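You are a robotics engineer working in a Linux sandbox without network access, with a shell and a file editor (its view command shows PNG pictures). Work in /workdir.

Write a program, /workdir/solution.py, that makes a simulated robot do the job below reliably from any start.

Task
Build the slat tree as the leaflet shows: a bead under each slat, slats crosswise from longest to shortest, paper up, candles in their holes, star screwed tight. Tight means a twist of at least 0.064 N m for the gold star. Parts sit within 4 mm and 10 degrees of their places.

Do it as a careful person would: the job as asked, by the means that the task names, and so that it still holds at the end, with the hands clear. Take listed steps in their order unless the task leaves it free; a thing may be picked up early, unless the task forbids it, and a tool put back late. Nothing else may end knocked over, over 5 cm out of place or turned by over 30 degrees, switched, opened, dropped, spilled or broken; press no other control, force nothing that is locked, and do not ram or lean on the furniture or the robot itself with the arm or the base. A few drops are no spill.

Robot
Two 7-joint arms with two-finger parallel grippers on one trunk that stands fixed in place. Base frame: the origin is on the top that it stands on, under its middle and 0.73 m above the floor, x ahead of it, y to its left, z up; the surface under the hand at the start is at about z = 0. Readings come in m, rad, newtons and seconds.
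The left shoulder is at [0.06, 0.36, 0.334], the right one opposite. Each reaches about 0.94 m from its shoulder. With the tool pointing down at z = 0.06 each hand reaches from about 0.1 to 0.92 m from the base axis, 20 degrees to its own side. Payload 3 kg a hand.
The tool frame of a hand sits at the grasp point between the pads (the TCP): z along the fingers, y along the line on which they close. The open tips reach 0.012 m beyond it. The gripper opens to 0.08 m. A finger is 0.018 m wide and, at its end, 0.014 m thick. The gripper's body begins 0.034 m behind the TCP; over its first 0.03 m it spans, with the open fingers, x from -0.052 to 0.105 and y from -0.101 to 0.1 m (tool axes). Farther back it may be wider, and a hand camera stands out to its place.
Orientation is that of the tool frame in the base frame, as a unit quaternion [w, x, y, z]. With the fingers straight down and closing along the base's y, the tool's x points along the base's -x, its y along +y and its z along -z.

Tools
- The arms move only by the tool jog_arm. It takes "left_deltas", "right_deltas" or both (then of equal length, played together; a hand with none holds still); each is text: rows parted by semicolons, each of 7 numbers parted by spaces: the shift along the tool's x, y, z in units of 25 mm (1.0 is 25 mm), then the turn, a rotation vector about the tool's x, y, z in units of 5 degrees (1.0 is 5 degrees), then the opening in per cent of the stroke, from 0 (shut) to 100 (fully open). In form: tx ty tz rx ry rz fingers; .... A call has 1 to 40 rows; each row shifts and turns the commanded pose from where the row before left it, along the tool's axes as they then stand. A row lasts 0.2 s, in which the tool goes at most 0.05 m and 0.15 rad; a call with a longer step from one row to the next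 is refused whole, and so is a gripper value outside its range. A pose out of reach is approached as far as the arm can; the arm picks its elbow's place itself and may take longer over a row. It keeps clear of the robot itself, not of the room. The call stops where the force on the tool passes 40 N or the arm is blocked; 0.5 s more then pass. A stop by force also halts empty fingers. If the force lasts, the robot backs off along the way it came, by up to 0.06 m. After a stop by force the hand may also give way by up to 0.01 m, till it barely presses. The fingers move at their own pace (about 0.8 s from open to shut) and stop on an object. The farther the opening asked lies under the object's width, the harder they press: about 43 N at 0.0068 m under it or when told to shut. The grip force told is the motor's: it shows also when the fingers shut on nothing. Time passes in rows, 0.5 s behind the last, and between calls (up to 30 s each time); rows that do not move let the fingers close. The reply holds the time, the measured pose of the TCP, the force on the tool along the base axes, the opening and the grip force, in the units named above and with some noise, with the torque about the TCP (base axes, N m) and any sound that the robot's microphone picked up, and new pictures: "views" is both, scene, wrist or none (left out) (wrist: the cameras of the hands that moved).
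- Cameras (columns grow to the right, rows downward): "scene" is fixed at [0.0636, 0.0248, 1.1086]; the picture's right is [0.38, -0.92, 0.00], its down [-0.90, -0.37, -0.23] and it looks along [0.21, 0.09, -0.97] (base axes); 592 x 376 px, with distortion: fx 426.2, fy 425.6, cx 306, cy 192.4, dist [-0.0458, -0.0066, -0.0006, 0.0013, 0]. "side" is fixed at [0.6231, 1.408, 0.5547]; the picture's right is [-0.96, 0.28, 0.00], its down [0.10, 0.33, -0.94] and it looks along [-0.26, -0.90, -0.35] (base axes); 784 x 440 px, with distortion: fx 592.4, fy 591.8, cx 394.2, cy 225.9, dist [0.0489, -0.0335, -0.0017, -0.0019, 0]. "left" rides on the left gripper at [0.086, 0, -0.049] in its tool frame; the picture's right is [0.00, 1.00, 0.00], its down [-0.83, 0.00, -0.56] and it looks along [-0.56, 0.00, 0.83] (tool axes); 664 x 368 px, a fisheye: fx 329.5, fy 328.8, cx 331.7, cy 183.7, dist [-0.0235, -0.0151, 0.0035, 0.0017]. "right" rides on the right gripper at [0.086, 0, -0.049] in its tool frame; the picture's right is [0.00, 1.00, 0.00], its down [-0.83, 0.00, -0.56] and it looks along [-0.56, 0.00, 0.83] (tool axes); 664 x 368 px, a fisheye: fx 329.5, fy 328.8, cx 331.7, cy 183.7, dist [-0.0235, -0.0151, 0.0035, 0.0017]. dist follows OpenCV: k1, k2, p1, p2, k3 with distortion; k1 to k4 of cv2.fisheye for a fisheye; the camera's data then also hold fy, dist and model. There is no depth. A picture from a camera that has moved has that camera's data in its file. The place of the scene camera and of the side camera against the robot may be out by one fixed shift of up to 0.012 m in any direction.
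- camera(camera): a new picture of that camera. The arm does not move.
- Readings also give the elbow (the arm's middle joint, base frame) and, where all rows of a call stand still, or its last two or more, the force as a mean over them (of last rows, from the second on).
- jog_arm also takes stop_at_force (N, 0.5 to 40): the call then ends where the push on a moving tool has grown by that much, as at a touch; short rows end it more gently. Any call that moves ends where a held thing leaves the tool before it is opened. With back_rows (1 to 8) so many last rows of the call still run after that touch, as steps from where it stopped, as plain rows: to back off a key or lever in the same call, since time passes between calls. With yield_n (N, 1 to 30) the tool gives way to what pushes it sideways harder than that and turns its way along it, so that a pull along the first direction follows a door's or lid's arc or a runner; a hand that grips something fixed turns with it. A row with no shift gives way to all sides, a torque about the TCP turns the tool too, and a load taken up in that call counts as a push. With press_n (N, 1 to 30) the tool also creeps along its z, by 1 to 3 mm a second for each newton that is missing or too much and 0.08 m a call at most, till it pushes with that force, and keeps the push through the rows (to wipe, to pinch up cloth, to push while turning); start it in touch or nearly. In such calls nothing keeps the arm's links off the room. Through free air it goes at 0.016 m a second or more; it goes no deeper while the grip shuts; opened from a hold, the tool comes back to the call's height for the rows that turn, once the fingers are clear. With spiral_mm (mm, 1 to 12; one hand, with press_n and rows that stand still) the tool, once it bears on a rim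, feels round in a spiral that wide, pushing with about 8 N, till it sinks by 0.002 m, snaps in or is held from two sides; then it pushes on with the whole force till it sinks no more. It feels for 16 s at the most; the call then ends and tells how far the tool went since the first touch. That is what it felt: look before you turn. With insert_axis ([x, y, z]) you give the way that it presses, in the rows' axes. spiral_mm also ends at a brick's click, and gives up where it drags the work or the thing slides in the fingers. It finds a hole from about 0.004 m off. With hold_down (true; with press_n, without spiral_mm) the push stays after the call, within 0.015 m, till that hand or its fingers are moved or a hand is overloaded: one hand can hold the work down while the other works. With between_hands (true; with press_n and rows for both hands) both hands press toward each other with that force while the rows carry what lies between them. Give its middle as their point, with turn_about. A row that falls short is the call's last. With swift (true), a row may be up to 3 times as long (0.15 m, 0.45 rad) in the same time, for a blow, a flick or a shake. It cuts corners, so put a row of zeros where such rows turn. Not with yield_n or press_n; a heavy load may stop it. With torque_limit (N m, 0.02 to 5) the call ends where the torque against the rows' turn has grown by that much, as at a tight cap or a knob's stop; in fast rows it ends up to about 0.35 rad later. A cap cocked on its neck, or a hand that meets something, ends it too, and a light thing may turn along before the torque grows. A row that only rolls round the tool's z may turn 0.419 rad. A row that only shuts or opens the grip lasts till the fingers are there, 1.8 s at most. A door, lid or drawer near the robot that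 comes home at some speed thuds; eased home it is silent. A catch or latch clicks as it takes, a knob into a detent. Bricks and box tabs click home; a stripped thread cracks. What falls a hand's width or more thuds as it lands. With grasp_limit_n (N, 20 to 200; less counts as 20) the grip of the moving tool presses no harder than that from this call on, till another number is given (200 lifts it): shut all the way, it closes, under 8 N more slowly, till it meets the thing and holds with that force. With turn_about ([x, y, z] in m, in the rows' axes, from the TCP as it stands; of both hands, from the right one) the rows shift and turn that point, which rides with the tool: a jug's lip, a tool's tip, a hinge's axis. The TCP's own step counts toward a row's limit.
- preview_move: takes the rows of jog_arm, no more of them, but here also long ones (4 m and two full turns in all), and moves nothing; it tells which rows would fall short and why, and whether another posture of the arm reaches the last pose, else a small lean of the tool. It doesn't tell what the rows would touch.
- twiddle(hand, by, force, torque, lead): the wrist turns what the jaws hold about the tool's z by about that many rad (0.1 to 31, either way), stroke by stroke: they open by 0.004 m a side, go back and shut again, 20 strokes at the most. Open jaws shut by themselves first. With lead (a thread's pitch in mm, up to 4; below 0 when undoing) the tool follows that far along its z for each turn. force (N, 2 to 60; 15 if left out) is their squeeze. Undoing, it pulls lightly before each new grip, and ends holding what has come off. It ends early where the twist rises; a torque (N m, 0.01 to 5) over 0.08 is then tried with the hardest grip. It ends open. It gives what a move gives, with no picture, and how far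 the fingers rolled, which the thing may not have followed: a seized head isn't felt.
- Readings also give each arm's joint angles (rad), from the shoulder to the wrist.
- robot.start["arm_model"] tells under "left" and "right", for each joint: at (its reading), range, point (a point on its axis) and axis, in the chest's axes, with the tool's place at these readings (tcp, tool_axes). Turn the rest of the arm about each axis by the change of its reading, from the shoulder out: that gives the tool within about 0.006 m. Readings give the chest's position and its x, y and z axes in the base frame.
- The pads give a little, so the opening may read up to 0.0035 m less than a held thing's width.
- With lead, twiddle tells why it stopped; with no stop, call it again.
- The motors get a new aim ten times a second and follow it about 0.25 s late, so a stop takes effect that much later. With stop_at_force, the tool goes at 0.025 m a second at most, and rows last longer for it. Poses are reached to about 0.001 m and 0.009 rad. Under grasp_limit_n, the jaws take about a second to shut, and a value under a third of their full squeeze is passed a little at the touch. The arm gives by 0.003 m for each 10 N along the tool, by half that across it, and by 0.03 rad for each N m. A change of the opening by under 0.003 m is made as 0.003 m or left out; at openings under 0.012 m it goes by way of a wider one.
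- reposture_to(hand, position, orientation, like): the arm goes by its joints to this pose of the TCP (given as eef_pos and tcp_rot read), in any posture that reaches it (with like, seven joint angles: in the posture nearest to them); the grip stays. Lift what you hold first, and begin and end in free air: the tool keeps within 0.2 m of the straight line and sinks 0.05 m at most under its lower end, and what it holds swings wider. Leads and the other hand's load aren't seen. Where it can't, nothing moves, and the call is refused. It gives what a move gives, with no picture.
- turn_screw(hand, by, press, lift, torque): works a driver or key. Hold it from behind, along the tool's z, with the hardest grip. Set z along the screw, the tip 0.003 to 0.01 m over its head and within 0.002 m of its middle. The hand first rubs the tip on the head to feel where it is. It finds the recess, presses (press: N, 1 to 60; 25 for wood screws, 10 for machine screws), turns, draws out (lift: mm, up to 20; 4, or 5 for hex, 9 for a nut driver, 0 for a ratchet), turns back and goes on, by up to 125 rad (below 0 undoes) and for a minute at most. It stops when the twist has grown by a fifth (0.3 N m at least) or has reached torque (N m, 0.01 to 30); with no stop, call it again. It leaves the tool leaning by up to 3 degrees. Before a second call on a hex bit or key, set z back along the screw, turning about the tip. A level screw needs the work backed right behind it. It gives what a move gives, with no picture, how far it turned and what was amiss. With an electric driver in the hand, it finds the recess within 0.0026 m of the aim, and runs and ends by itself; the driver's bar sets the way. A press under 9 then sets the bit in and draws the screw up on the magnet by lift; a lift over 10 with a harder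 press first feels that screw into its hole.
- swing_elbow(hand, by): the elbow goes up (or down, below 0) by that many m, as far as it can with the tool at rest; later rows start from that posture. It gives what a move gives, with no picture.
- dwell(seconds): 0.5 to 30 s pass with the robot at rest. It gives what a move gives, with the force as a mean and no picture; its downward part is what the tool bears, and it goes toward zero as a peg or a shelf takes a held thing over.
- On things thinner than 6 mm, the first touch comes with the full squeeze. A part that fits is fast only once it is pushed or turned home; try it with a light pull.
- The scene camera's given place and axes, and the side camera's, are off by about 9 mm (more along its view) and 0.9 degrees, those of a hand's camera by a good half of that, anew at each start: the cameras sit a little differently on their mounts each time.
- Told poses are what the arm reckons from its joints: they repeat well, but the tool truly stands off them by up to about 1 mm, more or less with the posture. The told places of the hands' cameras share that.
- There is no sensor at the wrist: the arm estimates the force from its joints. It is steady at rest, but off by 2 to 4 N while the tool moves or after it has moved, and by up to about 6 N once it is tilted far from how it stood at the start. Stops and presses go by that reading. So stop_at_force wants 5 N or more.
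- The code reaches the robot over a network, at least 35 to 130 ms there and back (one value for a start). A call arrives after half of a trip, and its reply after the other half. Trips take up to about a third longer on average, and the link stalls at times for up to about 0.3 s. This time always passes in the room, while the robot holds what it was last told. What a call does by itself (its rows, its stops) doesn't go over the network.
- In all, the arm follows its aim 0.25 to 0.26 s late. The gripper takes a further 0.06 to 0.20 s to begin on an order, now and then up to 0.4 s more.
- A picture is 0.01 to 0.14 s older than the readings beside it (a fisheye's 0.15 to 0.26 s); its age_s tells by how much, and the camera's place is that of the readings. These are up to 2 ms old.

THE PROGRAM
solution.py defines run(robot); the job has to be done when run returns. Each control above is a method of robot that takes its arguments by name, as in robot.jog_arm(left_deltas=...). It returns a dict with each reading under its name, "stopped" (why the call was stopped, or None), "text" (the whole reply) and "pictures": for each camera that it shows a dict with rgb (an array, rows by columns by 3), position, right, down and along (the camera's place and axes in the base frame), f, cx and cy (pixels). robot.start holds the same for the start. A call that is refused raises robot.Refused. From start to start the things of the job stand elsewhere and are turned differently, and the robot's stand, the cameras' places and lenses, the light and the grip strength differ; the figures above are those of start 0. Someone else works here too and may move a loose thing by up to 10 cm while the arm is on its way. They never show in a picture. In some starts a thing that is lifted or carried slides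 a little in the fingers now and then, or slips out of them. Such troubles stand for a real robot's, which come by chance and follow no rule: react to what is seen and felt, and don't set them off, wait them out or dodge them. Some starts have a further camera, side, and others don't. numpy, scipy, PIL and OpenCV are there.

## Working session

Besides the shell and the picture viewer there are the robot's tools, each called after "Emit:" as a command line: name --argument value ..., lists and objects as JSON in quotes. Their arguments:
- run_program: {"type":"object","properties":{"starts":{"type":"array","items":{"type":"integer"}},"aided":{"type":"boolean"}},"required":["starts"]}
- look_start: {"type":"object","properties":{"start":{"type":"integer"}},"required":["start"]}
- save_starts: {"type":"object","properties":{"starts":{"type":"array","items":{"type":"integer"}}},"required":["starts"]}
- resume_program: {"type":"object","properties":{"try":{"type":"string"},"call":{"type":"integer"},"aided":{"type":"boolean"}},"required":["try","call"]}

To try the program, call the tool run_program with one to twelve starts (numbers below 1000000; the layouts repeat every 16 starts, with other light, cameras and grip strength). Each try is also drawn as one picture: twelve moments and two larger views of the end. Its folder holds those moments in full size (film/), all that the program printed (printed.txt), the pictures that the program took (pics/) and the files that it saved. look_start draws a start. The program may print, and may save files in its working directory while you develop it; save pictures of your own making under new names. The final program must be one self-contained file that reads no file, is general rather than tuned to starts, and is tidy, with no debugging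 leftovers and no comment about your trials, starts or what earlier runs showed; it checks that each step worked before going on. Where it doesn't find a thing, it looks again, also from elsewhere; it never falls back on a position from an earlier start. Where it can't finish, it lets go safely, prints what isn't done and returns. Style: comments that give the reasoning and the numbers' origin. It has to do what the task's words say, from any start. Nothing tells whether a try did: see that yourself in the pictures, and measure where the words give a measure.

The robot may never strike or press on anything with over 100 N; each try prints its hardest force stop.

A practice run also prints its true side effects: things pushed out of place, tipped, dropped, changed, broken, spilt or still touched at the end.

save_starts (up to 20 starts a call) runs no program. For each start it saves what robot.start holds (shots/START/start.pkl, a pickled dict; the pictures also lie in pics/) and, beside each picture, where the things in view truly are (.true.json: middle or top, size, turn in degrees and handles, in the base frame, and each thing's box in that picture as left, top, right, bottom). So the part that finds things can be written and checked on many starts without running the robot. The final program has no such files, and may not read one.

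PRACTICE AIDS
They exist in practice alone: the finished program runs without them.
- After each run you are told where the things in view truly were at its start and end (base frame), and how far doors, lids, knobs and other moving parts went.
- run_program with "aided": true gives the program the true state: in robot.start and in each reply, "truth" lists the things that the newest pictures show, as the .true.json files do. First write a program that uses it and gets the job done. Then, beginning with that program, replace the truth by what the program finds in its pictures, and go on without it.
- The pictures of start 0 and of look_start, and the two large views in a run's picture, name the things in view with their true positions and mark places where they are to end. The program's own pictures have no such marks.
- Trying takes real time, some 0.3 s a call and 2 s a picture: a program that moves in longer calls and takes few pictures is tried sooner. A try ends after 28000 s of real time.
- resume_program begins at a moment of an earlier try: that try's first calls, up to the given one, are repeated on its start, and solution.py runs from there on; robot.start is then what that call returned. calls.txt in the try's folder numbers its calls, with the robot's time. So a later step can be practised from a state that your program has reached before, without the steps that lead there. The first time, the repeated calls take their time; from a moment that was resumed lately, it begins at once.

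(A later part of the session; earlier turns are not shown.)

```bash
cd /workdir && cat src/30_vision.py src/40_arm.py
```

```text
# ---------------------------------------------------------------------------------------------
# Pictures, and fitting the things' outlines to the edges in them
# ---------------------------------------------------------------------------------------------

# The materials' R, G and B as multiples of the work board's, measured in the hand cameras' pictures.
COLOURS = {"green": (0.43, 0.84, 0.68), "red": (1.03, 0.4, 0.47), "gold": (1.06, 0.98, 0.52),
           "wood": (1.2, 1.06, 0.88), "white": (1.59, 1.67, 1.88), "wax": (1.59, 1.67, 1.88)}
Camera = collections.namedtuple("Camera", "correction tint")  # from its told pose to the true one; how it shows the board


class View:
    """One picture of a hand camera. `mount` is its told pose; `blockers` is what of the robot may hide things."""

    def __init__(self, picture, camera, blockers):
        axes = np.array([picture["right"], picture["down"], picture["along"]]).T
        self.mount = pose(picture["position"], Rotation.from_matrix(axes).as_matrix())
        self.camera, self.blockers = camera, blockers
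        self.focal, self.centre = np.array([picture["f"], picture["fy"]]), np.array([picture["cx"], picture["cy"]])
        self.lens = np.r_[picture["dist"][::-1], 1]
        self.size = np.array(picture["rgb"].shape[1::-1])
        self.image = cv2.GaussianBlur(np.float32(picture["rgb"] / np.median(picture["rgb"][::4, ::4, 1])), (0, 0), 0.6)

    @property
    def pose(self):
        return self.mount @ self.camera.correction

    def read(self, pixels):
        """The colours at these pixels, with the board at about (1, 1, 1)."""
        flat = np.float32(pixels).reshape(-1, pixels.shape[-2], 2)
        colours = cv2.remap(self.image, flat, None, cv2.INTER_LINEAR, borderMode=cv2.BORDER_REPLICATE)
        return colours.reshape(*pixels.shape[:-1], 3) / self.camera.tint

    def project(self, points):
        T = self.pose
        local = (points - T[:3, 3]) @ T[:3, :3]
        out = norm(local[..., :2], axis=-1, keepdims=True) + 1e-12
        theta = np.minimum(np.arctan2(out, local[..., 2:]), 1.4)
        return self.centre + self.focal * local[..., :2] / out * theta * np.polyval(self.lens, theta ** 2)

    def shows(self, pixels):
        """Inside the picture and inside the fisheye's circle, which ends at about one focal length."""
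        inside = ((pixels > 2) & (pixels < self.size - 3)).all(-1)
        return inside & (norm((pixels - self.centre) / self.focal, axis=-1) < 0.97)


def contrasts(outline):
    """Two sets of weights on R, G and B whose sums fall where the outline's material ends; a third tells its hue.

    On white that is plain brightness; wax in the shade is no brighter than wood, but bluer. Else the first sum is 0
    on the material in any shade and below 0 on the board, so that a dark side face makes no edge against the top.
    The depth of the colour tells it from the black fingers, and under a sheen. A hole may be dark or show bare wood.
    """
    colour, nothing = unit(COLOURS[outline.colour]), np.zeros(3)
    shaded, depth = unit(colour * colour.sum() - 1), unit(colour - 0.95 * colour.mean())
    plain = {"wax": (-0.4, -1, 2), "white": colour / 1.5, "wood": shaded}
    if outline.colour in plain:
        return np.array([plain[outline.colour], nothing, nothing])
    white = unit(COLOURS["white"])
    hue = colour - (colour @ white) * white
    return np.array([(depth, colour / 2), (shaded, depth)][outline.kind != "hole"] + (hue / (hue @ hue),))


Marks = collections.namedtuple("Marks", "points pixels normals slopes weights kinds total")


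def marks(thing, view, others):
    """Points on the thing's outlines that should show as edges, with their normals (away from the material)."""
    eye = view.pose[:3, 3]
    parts, cones = [], []
    for outline in thing.outlines:
        loop = carry(thing.pose, outline.points)
        if outline.kind == "solid":
            local = (loop - eye) @ pointing(eye, loop.mean(0) - eye)[:3, :3]
            loop = loop[cv2.convexHull(np.float32(local[:, :2] / np.abs(local[:, 2:]))[:, None], returnPoints=False)[:, 0]]
        sides = np.roll(loop, -1, axis=0) - loop
        facing = outline.kind == "solid" or unit(np.cross(sides[0], sides[1])) @ unit(eye - loop.mean(0)) > 0.2
        outward = unit(np.cross(loop - eye, sides))
        outward *= -np.sign(outward @ (loop.mean(0) - eye))[:, None]
        # One mark for every 3 px, but fewer on long sides, so that a slat's short ends count too.
        spans = norm(np.cross(unit(loop + sides / 2 - eye), sides), axis=1) * view.focal[0] / norm(loop - eye, axis=1)
        counts = np.cumsum(np.r_[0, np.minimum(spans / 3, np.maximum(spans / 12, 20))])
        index, shares = np.divmod(np.interp(np.arange(0.5, counts[-1] * facing), counts, np.arange(len(counts))), 1)
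        index = index.astype(int)
        hole = outline.kind == "hole"
        parts.append((loop[index] + shares[:, None] * sides[index], sides[index], outward[index] * (-1 if hole else 1),
                      np.tile(contrasts(outline), (len(index), 1, 1)), np.full(len(index), "hole" if hole else outline.colour)))
        if not hole:
            cones.append((outward, norm(loop.mean(0) - eye), outline.colour))
    points, sides, outward, weights, kinds = (np.concatenate(column) for column in zip(*parts))

    # An edge doesn't show where something hides it, or where its own colour lies beside it.
    beside = points + outward * norm(points - eye, axis=1, keepdims=True) * 2 / view.focal[0] - eye
    keep = np.ones(len(points), bool)
    for planes, distance, colour in cones:
        covered = ((beside @ planes.T).max(axis=1) < 0) & (kinds != "hole")
        keep &= ~(covered & ((kinds == colour) | (norm(points - eye, axis=1) > distance)))
    total = keep.sum()
    pixels = view.project(points)
    keep &= view.shows(pixels)
    others = [other for other in others if other is not thing]
    alike = [box for other in others if other.colour == thing.colour != "white" for box in other.body()]
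    keep[keep] = ~hidden(eye, eye + 3 * beside[keep], alike)
    nearer = points + 0.003 * unit(eye - points)
    keep[keep] = ~hidden(eye, nearer[keep], view.blockers + [box for other in others for box in other.body()])

    points, pixels = points[keep], pixels[keep]
    slopes = (view.project(points[:, None] + 1e-5 * np.eye(3)) - pixels[:, None]) / 1e-5
    normals = unit(np.einsum("nij,ni->nj", slopes, sides[keep])[:, ::-1] * [1, -1])
    slopes = np.einsum("nij,nj->ni", slopes, normals)
    signs = np.sign((slopes * outward[keep]).sum(axis=1, keepdims=True))
    return Marks(points, pixels, normals * signs, slopes * signs, weights[keep], kinds[keep], total)


def edges(found, view, reach):
    """For each mark, how many px along its normal the material ends (nan if not within `reach`)."""
    if not len(found.points):
        return np.zeros(0)
    blur = max(0.8, reach / 5)
    steps = np.arange(-int(2 * reach + 6 * blur + 4), int(2 * reach + 6 * blur + 4) + 1) / 2
    normals = found.normals[:, None]
    lines = found.pixels[:, None] + steps[:, None] * normals
    colours = np.mean([view.read(lines + along * normals[..., ::-1] * [1, -1]) for along in (-1, 0, 1)], axis=0)
    profiles = found.weights @ colours.transpose(0, 2, 1)
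    profiles[:, 2] /= norm(colours, axis=-1) + 0.1  # the hue: 1 on the material, 0 on white
    inner, outer = (np.roll(profiles, side * int(2 * blur + 3), axis=-1) for side in (1, -1))
    # The slopes, scaled to the height of a step that the lens has blurred by about 1 px. Noise is about 0.02.
    drops = -ndimage.gaussian_filter1d(profiles[:, :2], 2 * blur, order=1, mode="nearest") * 5 * np.hypot(blur, 1.1)
    peaks = (drops > np.roll(drops, 1, axis=-1)) & (drops >= np.roll(drops, -1, axis=-1)) & (drops > 0.07)
    peaks[:, 0] &= inner[:, 0] > 0.55 * outer[:, 0]
    peaks[:, 1] &= (outer[:, 2] < 0.7 * inner[:, 2]) | (found.kinds == "hole")[:, None]
    peaks &= (((inner[:, 2] > 0.15) | (inner[:, 2] == 0)) & (np.abs(steps) <= reach) & view.shows(lines))[:, None]
    merits = peaks * np.sqrt(np.abs(drops)) * np.exp(-0.7 * (steps / reach) ** 2)
    which, best = np.divmod(merits.reshape(len(lines), -1).argmax(axis=1), len(steps))
    a, b, c = (drops[np.arange(len(best)), which, np.clip(best + i, 0, len(steps) - 1)] for i in (-1, 0, 1))
    return np.where(peaks.any(axis=(1, 2)), steps[best] + 0.25 * (a - c) / (a - 2 * b + c - 1e-9), np.nan)


def leeway(sideways, height, tilt, yaw, T=np.eye(4)):
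    """How far a pose may be off along and about T's x, y and z: standard deviations in mm and degrees."""
    shifts, turns = np.r_[np.broadcast_to(sideways, 2), height] / 1000, np.radians(np.r_[np.broadcast_to(tilt, 2), yaw])
    return block_diag(T[:3, :3] * shifts, T[:3, :3] * turns)


STANDING = leeway(20, 0.1, 0.1, 30)
UPRIGHT = leeway(3, 2, 2, 10)
LEANING = leeway(20, 6, 25, 30)
Match = collections.namedtuple("Match", "share seen whole")


def fit(groups, views, others=(), reach=10, mounts=()):
    """Moves groups (things, leeway) onto their edges, by robust Gauss-Newton over a narrowing search.

    A thing may be in several groups, and cameras are fitted too if `mounts` lists them as (camera, leeway).
    Edges may also lie about a third of a pixel in or out in each view, since blur lets the brighter side grow.
    """
    things = list({thing: None for group, _ in groups for thing in group})
    sigmas = block_diag(*(spread for _, spread in (*groups, *mounts)), 0.3 * np.eye(2 * len(views)))
    state, first_bias = np.zeros(len(sigmas)), 6 * (len(groups) + len(mounts))
    for span in (reach, reach, max(reach / 2, 3), max(reach / 4, 3), 2.5, 2):
        rows, misses = [], []
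        for thing, (v, view) in itertools.product(things, enumerate(views)):
            found = marks(thing, view, others)
            offsets = edges(found, view, span)
            good = np.isfinite(offsets)
            points, slopes, T = found.points[good], found.slopes[good], view.pose
            row = np.zeros((len(points), len(sigmas)))
            for g, (group, _) in enumerate(groups):
                if thing in group:
                    row[:, 6 * g:6 * g + 6] = np.c_[slopes, np.cross(points - group[0].place, slopes)]
            for c, (camera, _) in enumerate(mounts, len(groups)):
                if camera is view.camera:
                    row[:, 6 * c:6 * c + 6] = -np.c_[slopes @ T[:3, :3], np.cross(points - T[:3, 3], slopes) @ T[:3, :3]]
            bias = first_bias + 2 * v + (found.weights[good, 0].sum(axis=1) > 1)
            row[np.arange(len(points)), bias] = 1
            rows.append(row)
            misses.append(offsets[good] - state[bias])
        J, miss, step = np.concatenate(rows) @ sigmas, np.concatenate(misses), np.zeros(len(sigmas))
        for scale in (span, span / 2, span / 3, span / 3):
            weighted = J.T / (1 + ((miss - J @ step) / scale) ** 2) ** 2 / max(1, span / 5) ** 2
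            step = np.linalg.solve(weighted @ J + np.eye(len(step)), weighted @ miss - np.linalg.solve(sigmas, state))
        step = sigmas @ step
        state += step
        for g, (group, _) in enumerate(groups):
            pivot = pose(group[0].place)
            for thing in group:
                thing.pose = pivot @ twist(step[6 * g:6 * g + 6]) @ inv(pivot) @ thing.pose
        for c, (camera, _) in enumerate(mounts, len(groups)):
            camera.correction[:] = camera.correction @ twist(step[6 * c:6 * c + 6])


def match(things, views, others=()):
    """The share of the marks that have their edge within 1.2 px + 0.5 mm, and how many whole outlines' worth show.

    A thing's small features, a hole or a flame, tell it from tape and other look-alikes. So they count about
    as much as the rest, and `whole` tells whether they are in view.
    """
    hits, count, seen, whole = 0, 0, 0, True
    for thing in things:
        found = [marks(thing, view, others) for view in views]
        good = np.concatenate([np.abs(edges(some, view, 4)) < 1.2 + 0.0005 * norm(some.slopes, axis=1)
                               for some, view in zip(found, views)])
        _, kinds, counts = np.unique(np.concatenate([some.kinds for some in found]), return_inverse=True, return_counts=True)
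        hits += len(good) * np.average(good, weights=1 / (counts[kinds] + 10)) if len(good) else 0
        count += len(good)
        seen += sum(len(some.points) / max(some.total, 1) for some in found) / len(things)
        whole &= (counts > 5).sum() == len({(outline.kind == "hole", outline.colour) for outline in thing.outlines})
    return Match(hits / (count + 2), seen, whole)


def sweep(thing, view, shifts):
    """The thing's pose after whichever of the shifts puts the most contrast across its outlines."""
    found = marks(thing, view, ())
    pixels = view.project(found.points + shifts[:, None])
    inside, outside = ((view.read(pixels + side * found.normals) * found.weights[:, 0]).sum(axis=-1) for side in (-5, 5))
    return pose(shifts[np.argmax((np.clip(inside - outside, -0.5, 0.5) * view.shows(pixels)).sum(axis=1))]) @ thing.pose


class Plan:
    """A top view of the work area, made of several pictures, in which things are searched by their footprints."""
    cell = 0.0025

    def __init__(self, views, leaflet, colour, height, known):
        self.corner = np.r_[-0.05, leaflet.place[1] - 0.7]
        x, y = np.meshgrid(*(self.corner[i] + self.cell * np.arange(count) for i, count in enumerate((310, 540))))
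        points = np.dstack([x, y, np.full_like(x, height)])

        def hue(rgb):  # brightness counts little, since shade changes it
            logs = np.log(np.asarray(rgb) + 0.1)
            return logs - 0.8 * logs.mean(axis=-1, keepdims=True) - 0.2 * np.log(1.1)

        wanted, total, count = hue(COLOURS[colour]), 0, 0
        for view in views:
            pixels, eye, coarse = view.project(points), view.pose[:3, 3], points[2::5, 2::5]
            behind = hidden(eye, coarse.reshape(-1, 3), view.blockers + known).reshape(coarse.shape[:2])
            weight = view.shows(pixels) * ~behind.repeat(5, 0).repeat(5, 1) / ((points - eye) ** 2).sum(axis=-1)
            hues = hue(view.read(pixels))
            hues /= np.maximum(hues @ wanted / (wanted @ wanted), 1)[..., None]  # a deeper colour is as good
            total += weight * np.maximum(1 - norm(hues - wanted, axis=-1) / norm(wanted), 0)
            count += weight
        self.likeness = np.float32(total / (count + 0.1))

    def search(self, thing, rest, count):
        """The best few places for the thing, lying as in `rest`: its colour inside the footprint and none around."""
        best, yaws = np.zeros_like(self.likeness), np.zeros_like(self.likeness)
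        shapes = [carry(rest, outline.points) for outline in thing.outlines if outline.colour == thing.colour]
        half = int(norm(np.concatenate(shapes)[:, :2], axis=1).max() / self.cell) + 5
        for yaw in thing.yaws:
            inside = np.zeros((2 * half + 1, 2 * half + 1), np.float32)
            for shape in shapes:
                corners = (carry(turn("z", yaw), shape)[:, :2] / self.cell + half) * 16
                cv2.fillConvexPoly(inside, cv2.convexHull(np.int32(corners)), 1, shift=4)
            around = cv2.dilate(inside, np.ones((7, 7))) - inside
            score = cv2.filter2D(self.likeness, -1, inside / inside.sum() - around / around.sum(), borderType=cv2.BORDER_CONSTANT)
            yaws[score > best] = yaw
            best = np.maximum(best, score)
        for _ in range(count):
            row, column = np.unravel_index(np.argmax(best), best.shape)
            if best[row, column] > 0.06:
                yield shift(*self.corner + self.cell * np.array([column, row])) @ turn("z", yaws[row, column]) @ rest
            cv2.circle(best, (int(column), int(row)), 8, 0, -1)


# ---------------------------------------------------------------------------------------------
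# The arms' kinematics and shape
# ---------------------------------------------------------------------------------------------

# The hand in its tool frame, from the data sheet and from pictures taken with the other hand:
# body, the box on its -x side, the camera's stalk and the camera on its +x side.
PALM = (block((-0.021, 0.021), (-0.101, 0.101), (-0.06, -0.034))
        + block((-0.032, 0.032), (-0.104, 0.102), (-0.13, -0.06))
        + block((-0.052, -0.02), (-0.017, 0.017), (-0.078, -0.041))
        + block((-0.04, 0.04), (-0.007, 0.007), (-0.007, 0.007), shift(0.06, 0, -0.072) @ turn("y", -24))
        + block((-0.016, 0.016), (-0.017, 0.017), (-0.028, 0.002), shift(0.086, 0, -0.049) @ turn("y", -34)))
SWEEP = drum(0.11, (-0.13, -0.034))  # what it passes through while the wrist rolls


def fingers(gap):
    solid = []
    for side in (-1, 1):
        solid += block((-0.009, 0.009), sorted((side * gap / 2, side * (gap / 2 + 0.014))), (-0.008, TIP))
        solid += block((-0.011, 0.011), sorted((side * (gap / 2 + 0.004), side * (gap / 2 + 0.026))), (-0.034, -0.008))
    return solid


class Arm:
    """Joint axes from the robot's own model, with balls around the links."""

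    def __init__(self, name, start):
        model = start["arm_model"][name]
        chest = pose(start["chest position"], np.array(start["chest axes"]).T)
        self.name = name
        self.zero = np.array(model["at"])
        self.low, self.high = np.array(model["range"]).T
        self.low[3] = 0.75  # the elbow is straight at 0.47; this keeps 7 mm of reach in hand
        self.points = carry(chest, model["point"])
        self.axes = unit(np.array(model["axis"]) @ chest[:3, :3].T)
        self.tool = chest @ pose(model["tcp"], Rotation.from_matrix(np.array(model["tool_axes"]).T).as_matrix())
        self.shoulder = self.points[1]
        self.sense = np.sign(self.axes[0, 2])  # the left arm counts its rolling joints the other way

        # Link sizes as the scene camera shows them. The forearm passes the wrist on one side.
        p, a, z = self.points, self.axes, self.tool[:3, 2]
        upper, fore = unit(p[2] - p[1]), a[4] * np.sign(a[4] @ (p[4] - p[3]))
        balls = [(0, p[1] - d * UP, 0.058) for d in (0.1, 0.16)]
        balls += [(0, p[1] + d * a[1], 0.062) for d in (-0.07, 0, 0.07)]
        balls += [(0, p[1] - 0.075 * UP - 0.045 * self.sense * a[1], 0.058)]
        balls += [(1, p[1] + d * upper, 0.06) for d in (0.1, 0.17, 0.24, 0.3)]
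        balls += [(3, p[3] + d * a[3], 0.06) for d in (-0.055, 0, 0.055)]
        balls += [(3, p[4] - d * fore, 0.06) for d in (0.33, 0.27, 0.21)]
        balls += [(4, p[4] - d * fore + 0.08 * self.sense * a[5], 0.04) for d in (0.15, 0.11, 0.06)]
        balls += [(4, p[4] + 0.07 * self.sense * a[5], 0.058), (5, p[4], 0.055)]
        balls += [(5, p[6] - d * z, 0.055) for d in (0.147, 0.087)] + [(6, p[6] - 0.032 * z, 0.05)]
        self.link, self.centres, self.radii = (np.array(column) for column in zip(*balls))
        at = pose(self.shoulder * [1, 1, 0])
        # Felt with a slat's end and a finger: from 40 to 150 mm up the column is wider than it looks.
        self.stand = (drum(0.072, (0, 0.04), at) + drum(0.089, (0.038, 0.15), at @ shift(0.011), boxes=8)
                      + block((-0.15, 0.0), (-0.095, 0.095), (0, 0.02), at)
                      + block((-0.15, 0.0), (-0.07, 0.07), (0, 0.13), at))

    def links(self, q):
        """How each link has moved from where the model gives it: (postures, 7, 4, 4)."""
        steps = np.tile(np.eye(4), (len(q), 7, 1, 1))
        turns = ((q - self.zero)[:, :, None] * self.axes).reshape(-1, 3)
        steps[..., :3, :3] = Rotation.from_rotvec(turns).as_matrix().reshape(-1, 7, 3, 3)
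        steps[..., :3, 3] = self.points - np.einsum("njab,jb->nja", steps[..., :3, :3], self.points)
        for j in range(1, 7):
            steps[:, j] = steps[:, j - 1] @ steps[:, j]
        return steps

    def tools(self, q):
        return self.links(q)[:, 6] @ self.tool

    def balls(self, q):
        links = self.links(q)[:, self.link]
        return np.einsum("nbij,bj->nbi", links[..., :3, :3], self.centres) + links[..., :3, 3]

    def strain(self, q):
        """A cost of postures, and its slope: near a joint's end, or with the elbow swung out."""
        over = np.maximum(0.35 - (self.high - q), 0) - np.maximum(0.35 - (q - self.low), 0)
        swing = np.array([0, 0, 0.25, 0, 0.1, 0, 0])
        return (8 * over ** 2 + swing * q ** 2).sum(-1), 16 * over + 2 * swing * q

    def solve(self, q, goals, rounds=40, ease=0.0):
        """Damped least squares from the postures q. With `ease` the elbow also seeks less strain."""
        q = q.copy()
        for i in range(rounds + 1):
            links = self.links(q)
            tools = links[:, 6] @ self.tool
            miss = np.c_[goals[:, :3, 3] - tools[:, :3, 3],
                         0.3 * rotvec(goals[:, :3, :3] @ tools[:, :3, :3].transpose(0, 2, 1))]
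            if i == rounds:
                return q, norm(miss, axis=1) < 0.001
            axes = np.einsum("njab,jb->nja", links[..., :3, :3], self.axes)
            points = np.einsum("njab,jb->nja", links[..., :3, :3], self.points) + links[..., :3, 3]
            J = np.concatenate([np.cross(axes, tools[:, None, :3, 3] - points), 0.3 * axes], axis=2)
            wish = -np.clip(ease * self.strain(q)[1], -0.15, 0.15) * (i < rounds - 6)
            rest = miss - np.einsum("nja,nj->na", J, wish)
            step = wish + (J @ np.linalg.solve(J.transpose(0, 2, 1) @ J + 1e-4 * np.eye(6), rest[..., None]))[..., 0]
            step /= np.maximum(1, np.abs(step).max(axis=1, keepdims=True) / 0.4)
            q = np.clip(q + step, self.low + 0.02, self.high - 0.02)

    def postures(self, goals, swings=(0.0,)):
        """Elbow-up postures for each goal: (goals, tries, 7), and which of them reach it."""
        wrists = goals[:, :3, 3] - 0.2 * goals[:, :3, 2] - self.shoulder
        bearing = np.arctan2(wrists[:, 1], wrists[:, 0])
        yaw = np.arctan2(-goals[:, 0, 1], goals[:, 1, 1])
        roll = wrap(self.sense * (bearing - yaw) - (self.low[6] + self.high[6]) / 2, 2 * np.pi)
        seeds = np.tile([0, 0, 0, 2.3, 0, 0.85, 0], (len(goals), len(swings), 1)).astype(float)
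        seeds[..., 0] = self.sense * bearing[:, None] - swings
        seeds[..., 2] = swings
        seeds[..., 6] = (roll + (self.low[6] + self.high[6]) / 2)[:, None]
        seeds = np.clip(seeds, self.low + 0.1, self.high - 0.1).reshape(-1, 7)
        q, reached = self.solve(seeds, np.repeat(goals, len(swings), axis=0), ease=0.15)
        return q.reshape(len(goals), -1, 7), reached.reshape(len(goals), -1)
```

```bash
cd /workdir && cat src/50_motion.py
```

```text
# ---------------------------------------------------------------------------------------------
# Moving a hand clear of everything known
# ---------------------------------------------------------------------------------------------

class Trouble(Exception):
    """A step didn't work. The job looks at things anew and tries it again."""


# The scene camera's pole stands between the arms, with a bracket that reaches forward.
POLE = drum(0.05, (0, 0.06)) + block((-0.03, 0.03), (-0.03, 0.03), (0, 1.1)) + block((0, 0.065), (-0.035, 0.035), (0.05, 0.2))
CAMERA = shift(0.086, 0, -0.049) @ turn("y", -34)  # in the tool frame; it looks along its z
SPARE = 0.013  # the fingers open this much wider than what they take or let go
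Reach = collections.namedtuple("Reach", "cost index tool high posture")


class Hand:
    def __init__(self, name, scene):
        self.name, self.scene = name, scene
        self.arm = Arm(name, scene.robot.start)
        self.opening = 0.08
        self.load, self.grip, self.width = None, None, 0.0  # the thing held, its pose in the tool frame, its width
        self.camera = Camera(np.eye(4), np.array([1.08, 1, 0.84]))
        self.side = np.sign(self.arm.shoulder[1])
        self.failures = np.zeros((0, 7))  # postures from which a step went wrong
        self.bumps = np.zeros((0, 3))  # where the TCP was heading when the arm met something unknown
        # Where it waits while the other hand works: high up, and on the open side also swung out.
        rest = shift(-0.24, 0.74, 0.42) @ downward(128) if name == "left" else shift(0.4, -0.33, 0.54) @ downward()
        self.rest = self.arm.postures(rest[None])[0][0, 0]

    @property
    def other(self):
        return next(hand for hand in self.scene.hands if hand is not self)

    @property
    def q(self):
        return np.array(self.scene.readings[f"{self.name}_joint angles"])

    @property
    def gap(self):
        return self.scene.readings[f"{self.name}_finger_gap"]

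    @property
    def pose(self):
        rotation = Rotation.from_quat(np.roll(self.scene.readings[f"{self.name}_tcp_rot"], -1))
        return pose(self.scene.readings[f"{self.name}_eef_pos"], rotation.as_matrix())

    @property
    def roll(self):
        """Degrees that the wrist stands from the middle of its range, counted the way that tightens a screw."""
        sense = np.sign(self.arm.axes[6] @ self.arm.tool[:3, 2])
        return sense * np.degrees(self.q[6] - (self.arm.low[6] + self.arm.high[6]) / 2)

    @property
    def grasp(self):
        return Grasp(0, inv(self.grip), self.width)

    def front(self):
        """The fingers as they stand, with what they hold."""
        return fingers(self.gap) + (moved(self.grip, self.load.solid) if self.load else [])

    def shape(self):
        return moved(self.pose, PALM + self.front())

    def view(self, picture):
        blockers = POLE + moved(self.pose, fingers(self.gap)) + moved(self.other.pose, PALM + fingers(self.other.gap))
        for hand in self.scene.hands:
            links = zip(hand.arm.balls(hand.q[None])[0], hand.arm.radii, hand.arm.link)
            blockers += hand.arm.stand + [(pose(centre), np.full(3, 0.9 * radius)) for centre, radius, link in links
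                                          if hand is not self or link < 4]
        return View(picture, self.camera, blockers)

    def look(self):
        """A picture may be 0.26 s old, so the hand rests first."""
        self.scene.call("dwell", seconds=0.5)
        return self.view(self.scene.robot.camera(camera=self.name)["pictures"][self.name])

    def look_at(self, target, distance, yaw, lean, avoid=()):
        """A picture of the target from about that side, or None if the arm can't get there."""
        changes = list(itertools.product((0, 20, -20, 40, -40), (0, 10, -10)))
        cameras = [downward(yaw + a, lean + b) @ CAMERA for a, b in changes]
        tools = np.array([pose(target - distance * T[:3, 2], T[:3, :3]) @ inv(CAMERA) for T in cameras])
        solid = self.scene.obstacles() + self.other.shape() + list(avoid)
        costs = [abs(a) / 20 + abs(b) / 10 for a, b in changes]
        reach = next(self.reaches(tools, costs, self.front(), np.zeros(3), solid, self.other.q), None)
        if not reach or not self.travel(reach.posture):
            return None
        view = self.look()
        view.blockers += moved(self.pose, self.front())
        return view

    # ----- clearances -----

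    def hand_gaps(self, tools, front, solid):
        """The palm keeps 3 mm more than the fingers, as small turns move its ends farther.

        The robot itself stops the hand some 15 mm from a column.
        """
        return np.min([solid_gaps(tools, PALM, solid + self.scene.ground()) - 0.003, solid_gaps(tools, front, solid),
                       solid_gaps(tools, PALM + front, self.scene.stands(), far=0.055) - 0.013], axis=0)

    def arm_gaps(self, q, front, solid, partner):
        """Room of the links, and of the hand from both arms. Links keep 10 mm more, for the elbow's play.

        The robot itself stops some 25 mm from the other arm's shoulder and upper arm.
        """
        arm, other = self.arm, self.other.arm
        balls, tools, outer = arm.balls(q), arm.tools(q), arm.link >= 4
        solid = solid + self.scene.ground() + other.stand + moved(other.tools(partner[None])[0], PALM)
        gaps = [ball_gaps(balls[:, arm.link > 0], arm.radii[arm.link > 0], solid) - 0.01,
                ball_gaps(balls[:, outer], arm.radii[outer], arm.stand) - 0.01]
        others = np.broadcast_to(other.balls(partner[None]), balls.shape)
        for own, centres, radii in ((outer, balls[:, arm.link < 2], arm.radii[arm.link < 2]),
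                                    (arm.link > 0, others, other.radii + 0.03 * (other.link < 2))):
            between = norm(balls[:, own, None] - centres[:, None], axis=-1) - arm.radii[own, None] - radii
            local = np.einsum("nbi,nij->nbj", centres - tools[:, None, :3, 3], tools[:, :3, :3])
            gaps += [between.min(axis=(1, 2)) - 0.01, ball_gaps(local, radii, PALM + front) - 0.01]
        return np.min(gaps, axis=0)

    def reaches(self, tools, costs, front, rise, solid, partner=None):
        """Ways to stand at one of `tools` and move straight by `rise` from there, roughly best first."""
        partner = self.other.rest if partner is None else partner
        costs, shares, swings = np.array(costs), (0, 0.15, 0.35, 0.65, 1), (0.0, 0.7, -0.7, 1.4, -1.4)
        lines = np.repeat(tools[None], len(shares), axis=0)
        lines[..., :3, 3] += np.reshape(shares, (-1, 1, 1)) * rise
        left = np.nonzero(solid_gaps(tools, front, self.scene.ground(), far=0.002) > 0.0005)[0]
        left, found = left[np.argsort(costs[left], kind="stable")], []
        for first in range(0, len(left), 48):
            batch = left[first:first + 48]
            while found and found[0].cost < costs[batch[0]] + 6:  # an easy way costs about 3 more than its tool pose
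                yield found.pop(0)
            room = self.hand_gaps(lines[:, batch].reshape(-1, 4, 4), front, solid).reshape(len(shares), -1).min(0)
            batch, room = batch[room > 0.001], room[room > 0.001]
            if not len(batch):
                continue
            q, good = self.arm.postures(tools[batch], swings)
            q, index, room = q[good], np.repeat(batch, len(swings))[good.ravel()], np.repeat(room, len(swings))[good.ravel()]
            if not len(q):
                continue
            cost = costs[index] + 0.012 / (room + 0.002) + self.arm.strain(q)[0]
            room = self.arm_gaps(q, front, solid, partner)
            for line in lines[2::2]:
                q, good = self.arm.solve(q, line[index], rounds=8)
                room = np.minimum(room, np.where(good, self.arm_gaps(q, front, solid, partner), -1))
            cost += 0.03 / (np.abs(room) + 0.01) + self.arm.strain(q)[0] + 0.15 * np.abs(q - self.q).max(axis=1)
            failures = (np.abs(q[:, None] - self.failures).max(axis=-1) < 0.3).sum(axis=1)
            found += [Reach(cost[i] + 4 * failures[i], index[i], tools[index[i]], lines[-1, index[i]], q[i])
                      for i in np.nonzero((room > 0) & (failures < 3))[0]]
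            found.sort(key=lambda reach: reach.cost)
        yield from found

    def over(self, point, rise=0.0):
        """The best way to stand straight over a point with room for the wrist to roll, or None."""
        tools = np.array([pose(point) @ downward(yaw) for yaw in range(0, 360, 90)])
        return next(self.reaches(tools, np.zeros(4), SWEEP, rise * UP, self.scene.obstacles(self.scene.tree())), None)

    def roomiest(self, steps):
        """Of some short steps in the tool's axes, the one that leaves the arm the most room."""
        q, good = self.arm.solve(np.array([self.q] * len(steps)), self.pose @ steps)
        return steps[np.argmax(good + self.path_gaps(q) - 0.01 * self.arm.strain(q)[0])]

    def failed(self, posture, text):
        """The trouble to raise. Other postures are then preferred, so that the next try goes differently."""
        self.failures = np.r_[self.failures, [posture]]
        return Trouble(text)

    # ----- long moves, by the joints -----

    def path_gaps(self, q):
        front, solid, tools = self.front(), self.scene.obstacles(), self.arm.tools(q)
        solid = solid + self.other.shape()
        return np.min([self.hand_gaps(tools, front, solid), self.arm_gaps(q, front, solid, self.other.q),
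                       solid_gaps(tools, front, self.scene.ground()),
                       norm(tools[:, None, :3, 3] - self.bumps, axis=-1).min(axis=1, initial=1) - 0.08], axis=0)

    def route(self, goal, margin, detours, banned):
        """The quickest chain of joint-space lines that keeps the margin, by way of raised postures and random detours."""
        ends = np.array([self.q, goal])
        tools = self.arm.tools(ends)
        seeds, vias, random = [], [], np.random.default_rng(detours)
        for q, tool in zip(ends, tools):
            outward = unit((tool[:3, 3] - self.arm.shoulder) * [1, 1, 0])
            for height, out in itertools.product((0.0, 0.2, 0.31, 0.38), (0, 0.1, -0.1)):
                seeds.append(q)
                vias.append(pose(out * outward + UP * max(height - tool[2, 3], 0.02)) @ tool)
        for share in random.uniform(-0.5, 1.5, detours).clip(0, 1):
            seeds.append(ends[0] + share * (ends[1] - ends[0]))
            away = random.normal(size=3) * random.choice((0.03, 0.08, 0.15))
            vias.append(shift(*away[:2], abs(away[2])) @ self.arm.tools(seeds[-1][None])[0])
        eases = 0.15 * (np.arange(len(vias)) % 2)[:, None]
        vias, good = self.arm.solve(np.array(seeds), np.array(vias), rounds=15, ease=eases)
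        between = np.linspace(*ends, 7)
        # High up, near and far, on bearings between the ends', with their rolls or one between.
        middle = np.array([(q[0] + q[2], raised, 0, bent, 0, wrist, roll) for q in between for roll in (q[6], *ends[:, 6])
                           for raised, bent, wrist in ((-0.24, 2.11, 1.27), (-0.69, 2.53, 1.3))])
        nodes = np.concatenate([ends, vias[good], np.clip(middle, self.arm.low + 0.1, self.arm.high - 0.1)])
        room = self.path_gaps(nodes)

        def needed(points):  # less near the two ends, which may well lie close to things
            away = norm(points[:, None] - tools[:, :3, 3], axis=-1)
            return np.minimum(margin, (room[:2] - 0.004 + 3 * margin * away).min(axis=1))

        def free(a, b):
            q = np.linspace(a, b, 4 + int(np.abs(b - a).max() / 0.04))
            points = self.arm.tools(q)[:, :3, 3]
            straight = np.linspace(points[0], points[-1], len(q))
            return (norm(points - straight, axis=1).max() < 0.16 and points[:, 2].min() > straight[:, 2].min() - 0.03
                    and (self.path_gaps(q) >= needed(points)).all())

        nodes = nodes[room >= needed(self.arm.tools(nodes)[:, :3, 3])]
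        times = 0.8 + 1.4 * np.abs(nodes[:, None] - nodes).max(axis=-1)  # seconds that reposture_to takes
        for refused in banned:
            times[0, np.abs(nodes - refused).max(axis=1) < 0.05] = np.inf
        checked = set()
        while True:
            before = csgraph.dijkstra(times, indices=1, return_predecessors=True, directed=False)[1]
            if before[0] < 0:
                return None
            chain = [0]
            while chain[-1] != 1:
                chain.append(before[chain[-1]])
            for a, b in zip(chain, chain[1:]):
                if (a, b) not in checked and not free(nodes[a], nodes[b]):
                    times[a, b] = times[b, a] = np.inf
                    break
                checked.add((a, b))
            else:
                return nodes[chain[1:]]

    def reposture(self, q):
        tool = self.arm.tools(q[None])[0]
        stopped = self.scene.call("reposture_to", hand=self.name, position=tool[:3, 3].tolist(), like=q.tolist(),
                                  orientation=np.roll(Rotation.from_matrix(tool[:3, :3]).as_quat(), 1).tolist())
        self.follow()
        if stopped:
            at = self.pose[:3, 3]
            self.bumps = np.r_[self.bumps, [at + 0.03 * unit(tool[:3, 3] - at)]]
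            raise Trouble(f"the {self.name} arm was stopped on its way: {stopped}")

    def travel(self, goal):
        """Goes to a posture, and tells whether there was a free way."""
        banned = []
        for _ in range(6):
            if np.abs(goal - self.q).max() < 0.003:
                return True
            routes = (self.route(goal, *effort, banned) for effort in ((0.035, 0), (0.02, 0), (0.015, 40), (0.008, 100), (0.006, 400)))
            chain = next((chain for chain in routes if chain is not None), None)
            if chain is None:
                break
            try:
                for q in chain:
                    self.reposture(q)
                return True
            except self.scene.robot.Refused:
                banned.append(q)
        self.failures = np.r_[self.failures, [goal]]
        return False

    def go(self, goal):
        if not self.travel(goal):
            raise Trouble(f"no free way for the {self.name} arm")

    def park(self):
        """If the other hand bars the way, that one goes first."""
        if np.abs(self.q - self.rest).max() > 0.15 and not self.travel(self.rest):
            self.other.go(self.other.rest)
            self.go(self.rest)

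    # ----- short moves, in straight lines -----

    def rows(self, goals, step, degrees):
        rows, at = [], self.pose
        for goal in goals:
            start, count = at, int(max(np.divide(apart(at, goal), (step, degrees)))) + 1
            for share in np.arange(1, count + 1) / count:
                local = inv(at) @ blend(start, goal, share)
                rows.append([*local[:3, 3] / 0.025, *np.degrees(rotvec(local)) / 5])
                at = at @ local
        return "; ".join(" ".join(f"{value:.5f}" for value in [*row, self.opening / 0.0008]) for row in rows or [[0] * 6])

    def move(self, *goals, step=0.015, degrees=8, **options):
        """Straight through the goals, so far in each row. With options that end it at a touch, tells if they did."""
        stopped = self.scene.call("jog_arm", **{f"{self.name}_deltas": self.rows(goals, step, degrees)}, views="none", **options)
        self.follow()
        if goals and not options and (stopped or apart(self.pose, goals[-1])[0] > 0.005):
            raise self.failed(self.q, f"the {self.name} hand fell short: {stopped or 'out of reach'}")
        return stopped

    def spin(self, by, axis, rate=8, **options):
        """Rolls by so many degrees, `rate` in a row, about the upright line through the point `axis`."""
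        pivot, tool = pose(axis), self.pose
        turns = np.linspace(0, by, int(abs(by) / rate) + 2)[1:]
        if "press_n" in options:  # a push takes about a second to build up
            turns = np.r_[np.zeros(4), turns]
        return self.move(*(pivot @ turn("z", -a) @ inv(pivot) @ tool for a in turns), degrees=rate + 0.1, **options)

    def set_fingers(self, opening):
        if opening != self.opening:
            self.opening = opening
            self.move()

    def follow(self):
        """What the hand holds goes with it, unless it has left the fingers."""
        if self.load:
            self.load.pose = self.pose @ self.grip
            if self.gap < 0.004 or "left the tool" in (self.scene.readings["stopped"] or ""):
                lost, self.load.pose, self.load = self.load, None, None
                raise Trouble(f"the {lost.name} slipped out of the fingers")

    def take(self, thing, grasp):
        """Shuts the fingers, and tells by their gap whether they have it; the pads give by up to 3.5 mm."""
        self.set_fingers(0.0)
        if not grasp.width - 0.004 < self.gap < grasp.width + 0.002:
            self.set_fingers(grasp.width + SPARE)
            return False
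        off = inv(self.pose) @ thing.pose @ grasp.tool
        centred = twist(np.r_[off[:3, 3], rotvec(off)] * [1, 0, 1, 0, 1, 0])  # the pads square it between them
        self.load, self.grip, self.width = thing, centred @ inv(grasp.tool), grasp.width
        return True

    def lift(self, high):
        """Toward `high`, as far as what the hand holds stays clear of the arm's column."""
        line = np.array([blend(self.pose, high, share) for share in np.linspace(0.2, 1, 9)])
        clear = np.minimum.accumulate(solid_gaps(line, self.front(), self.arm.stand) > 0.008)
        self.move(line[max(clear.sum() - 1, 0)])

    def release(self, spare=SPARE):
        self.load = None
        self.set_fingers(self.width + spare)

    def let_go(self, rise, spare=SPARE):
        if self.load:
            self.release(spare)
        self.move(shift(z=rise) @ self.pose, stop_at_force=20)  # if it falls short, the next long move finds a way out
```

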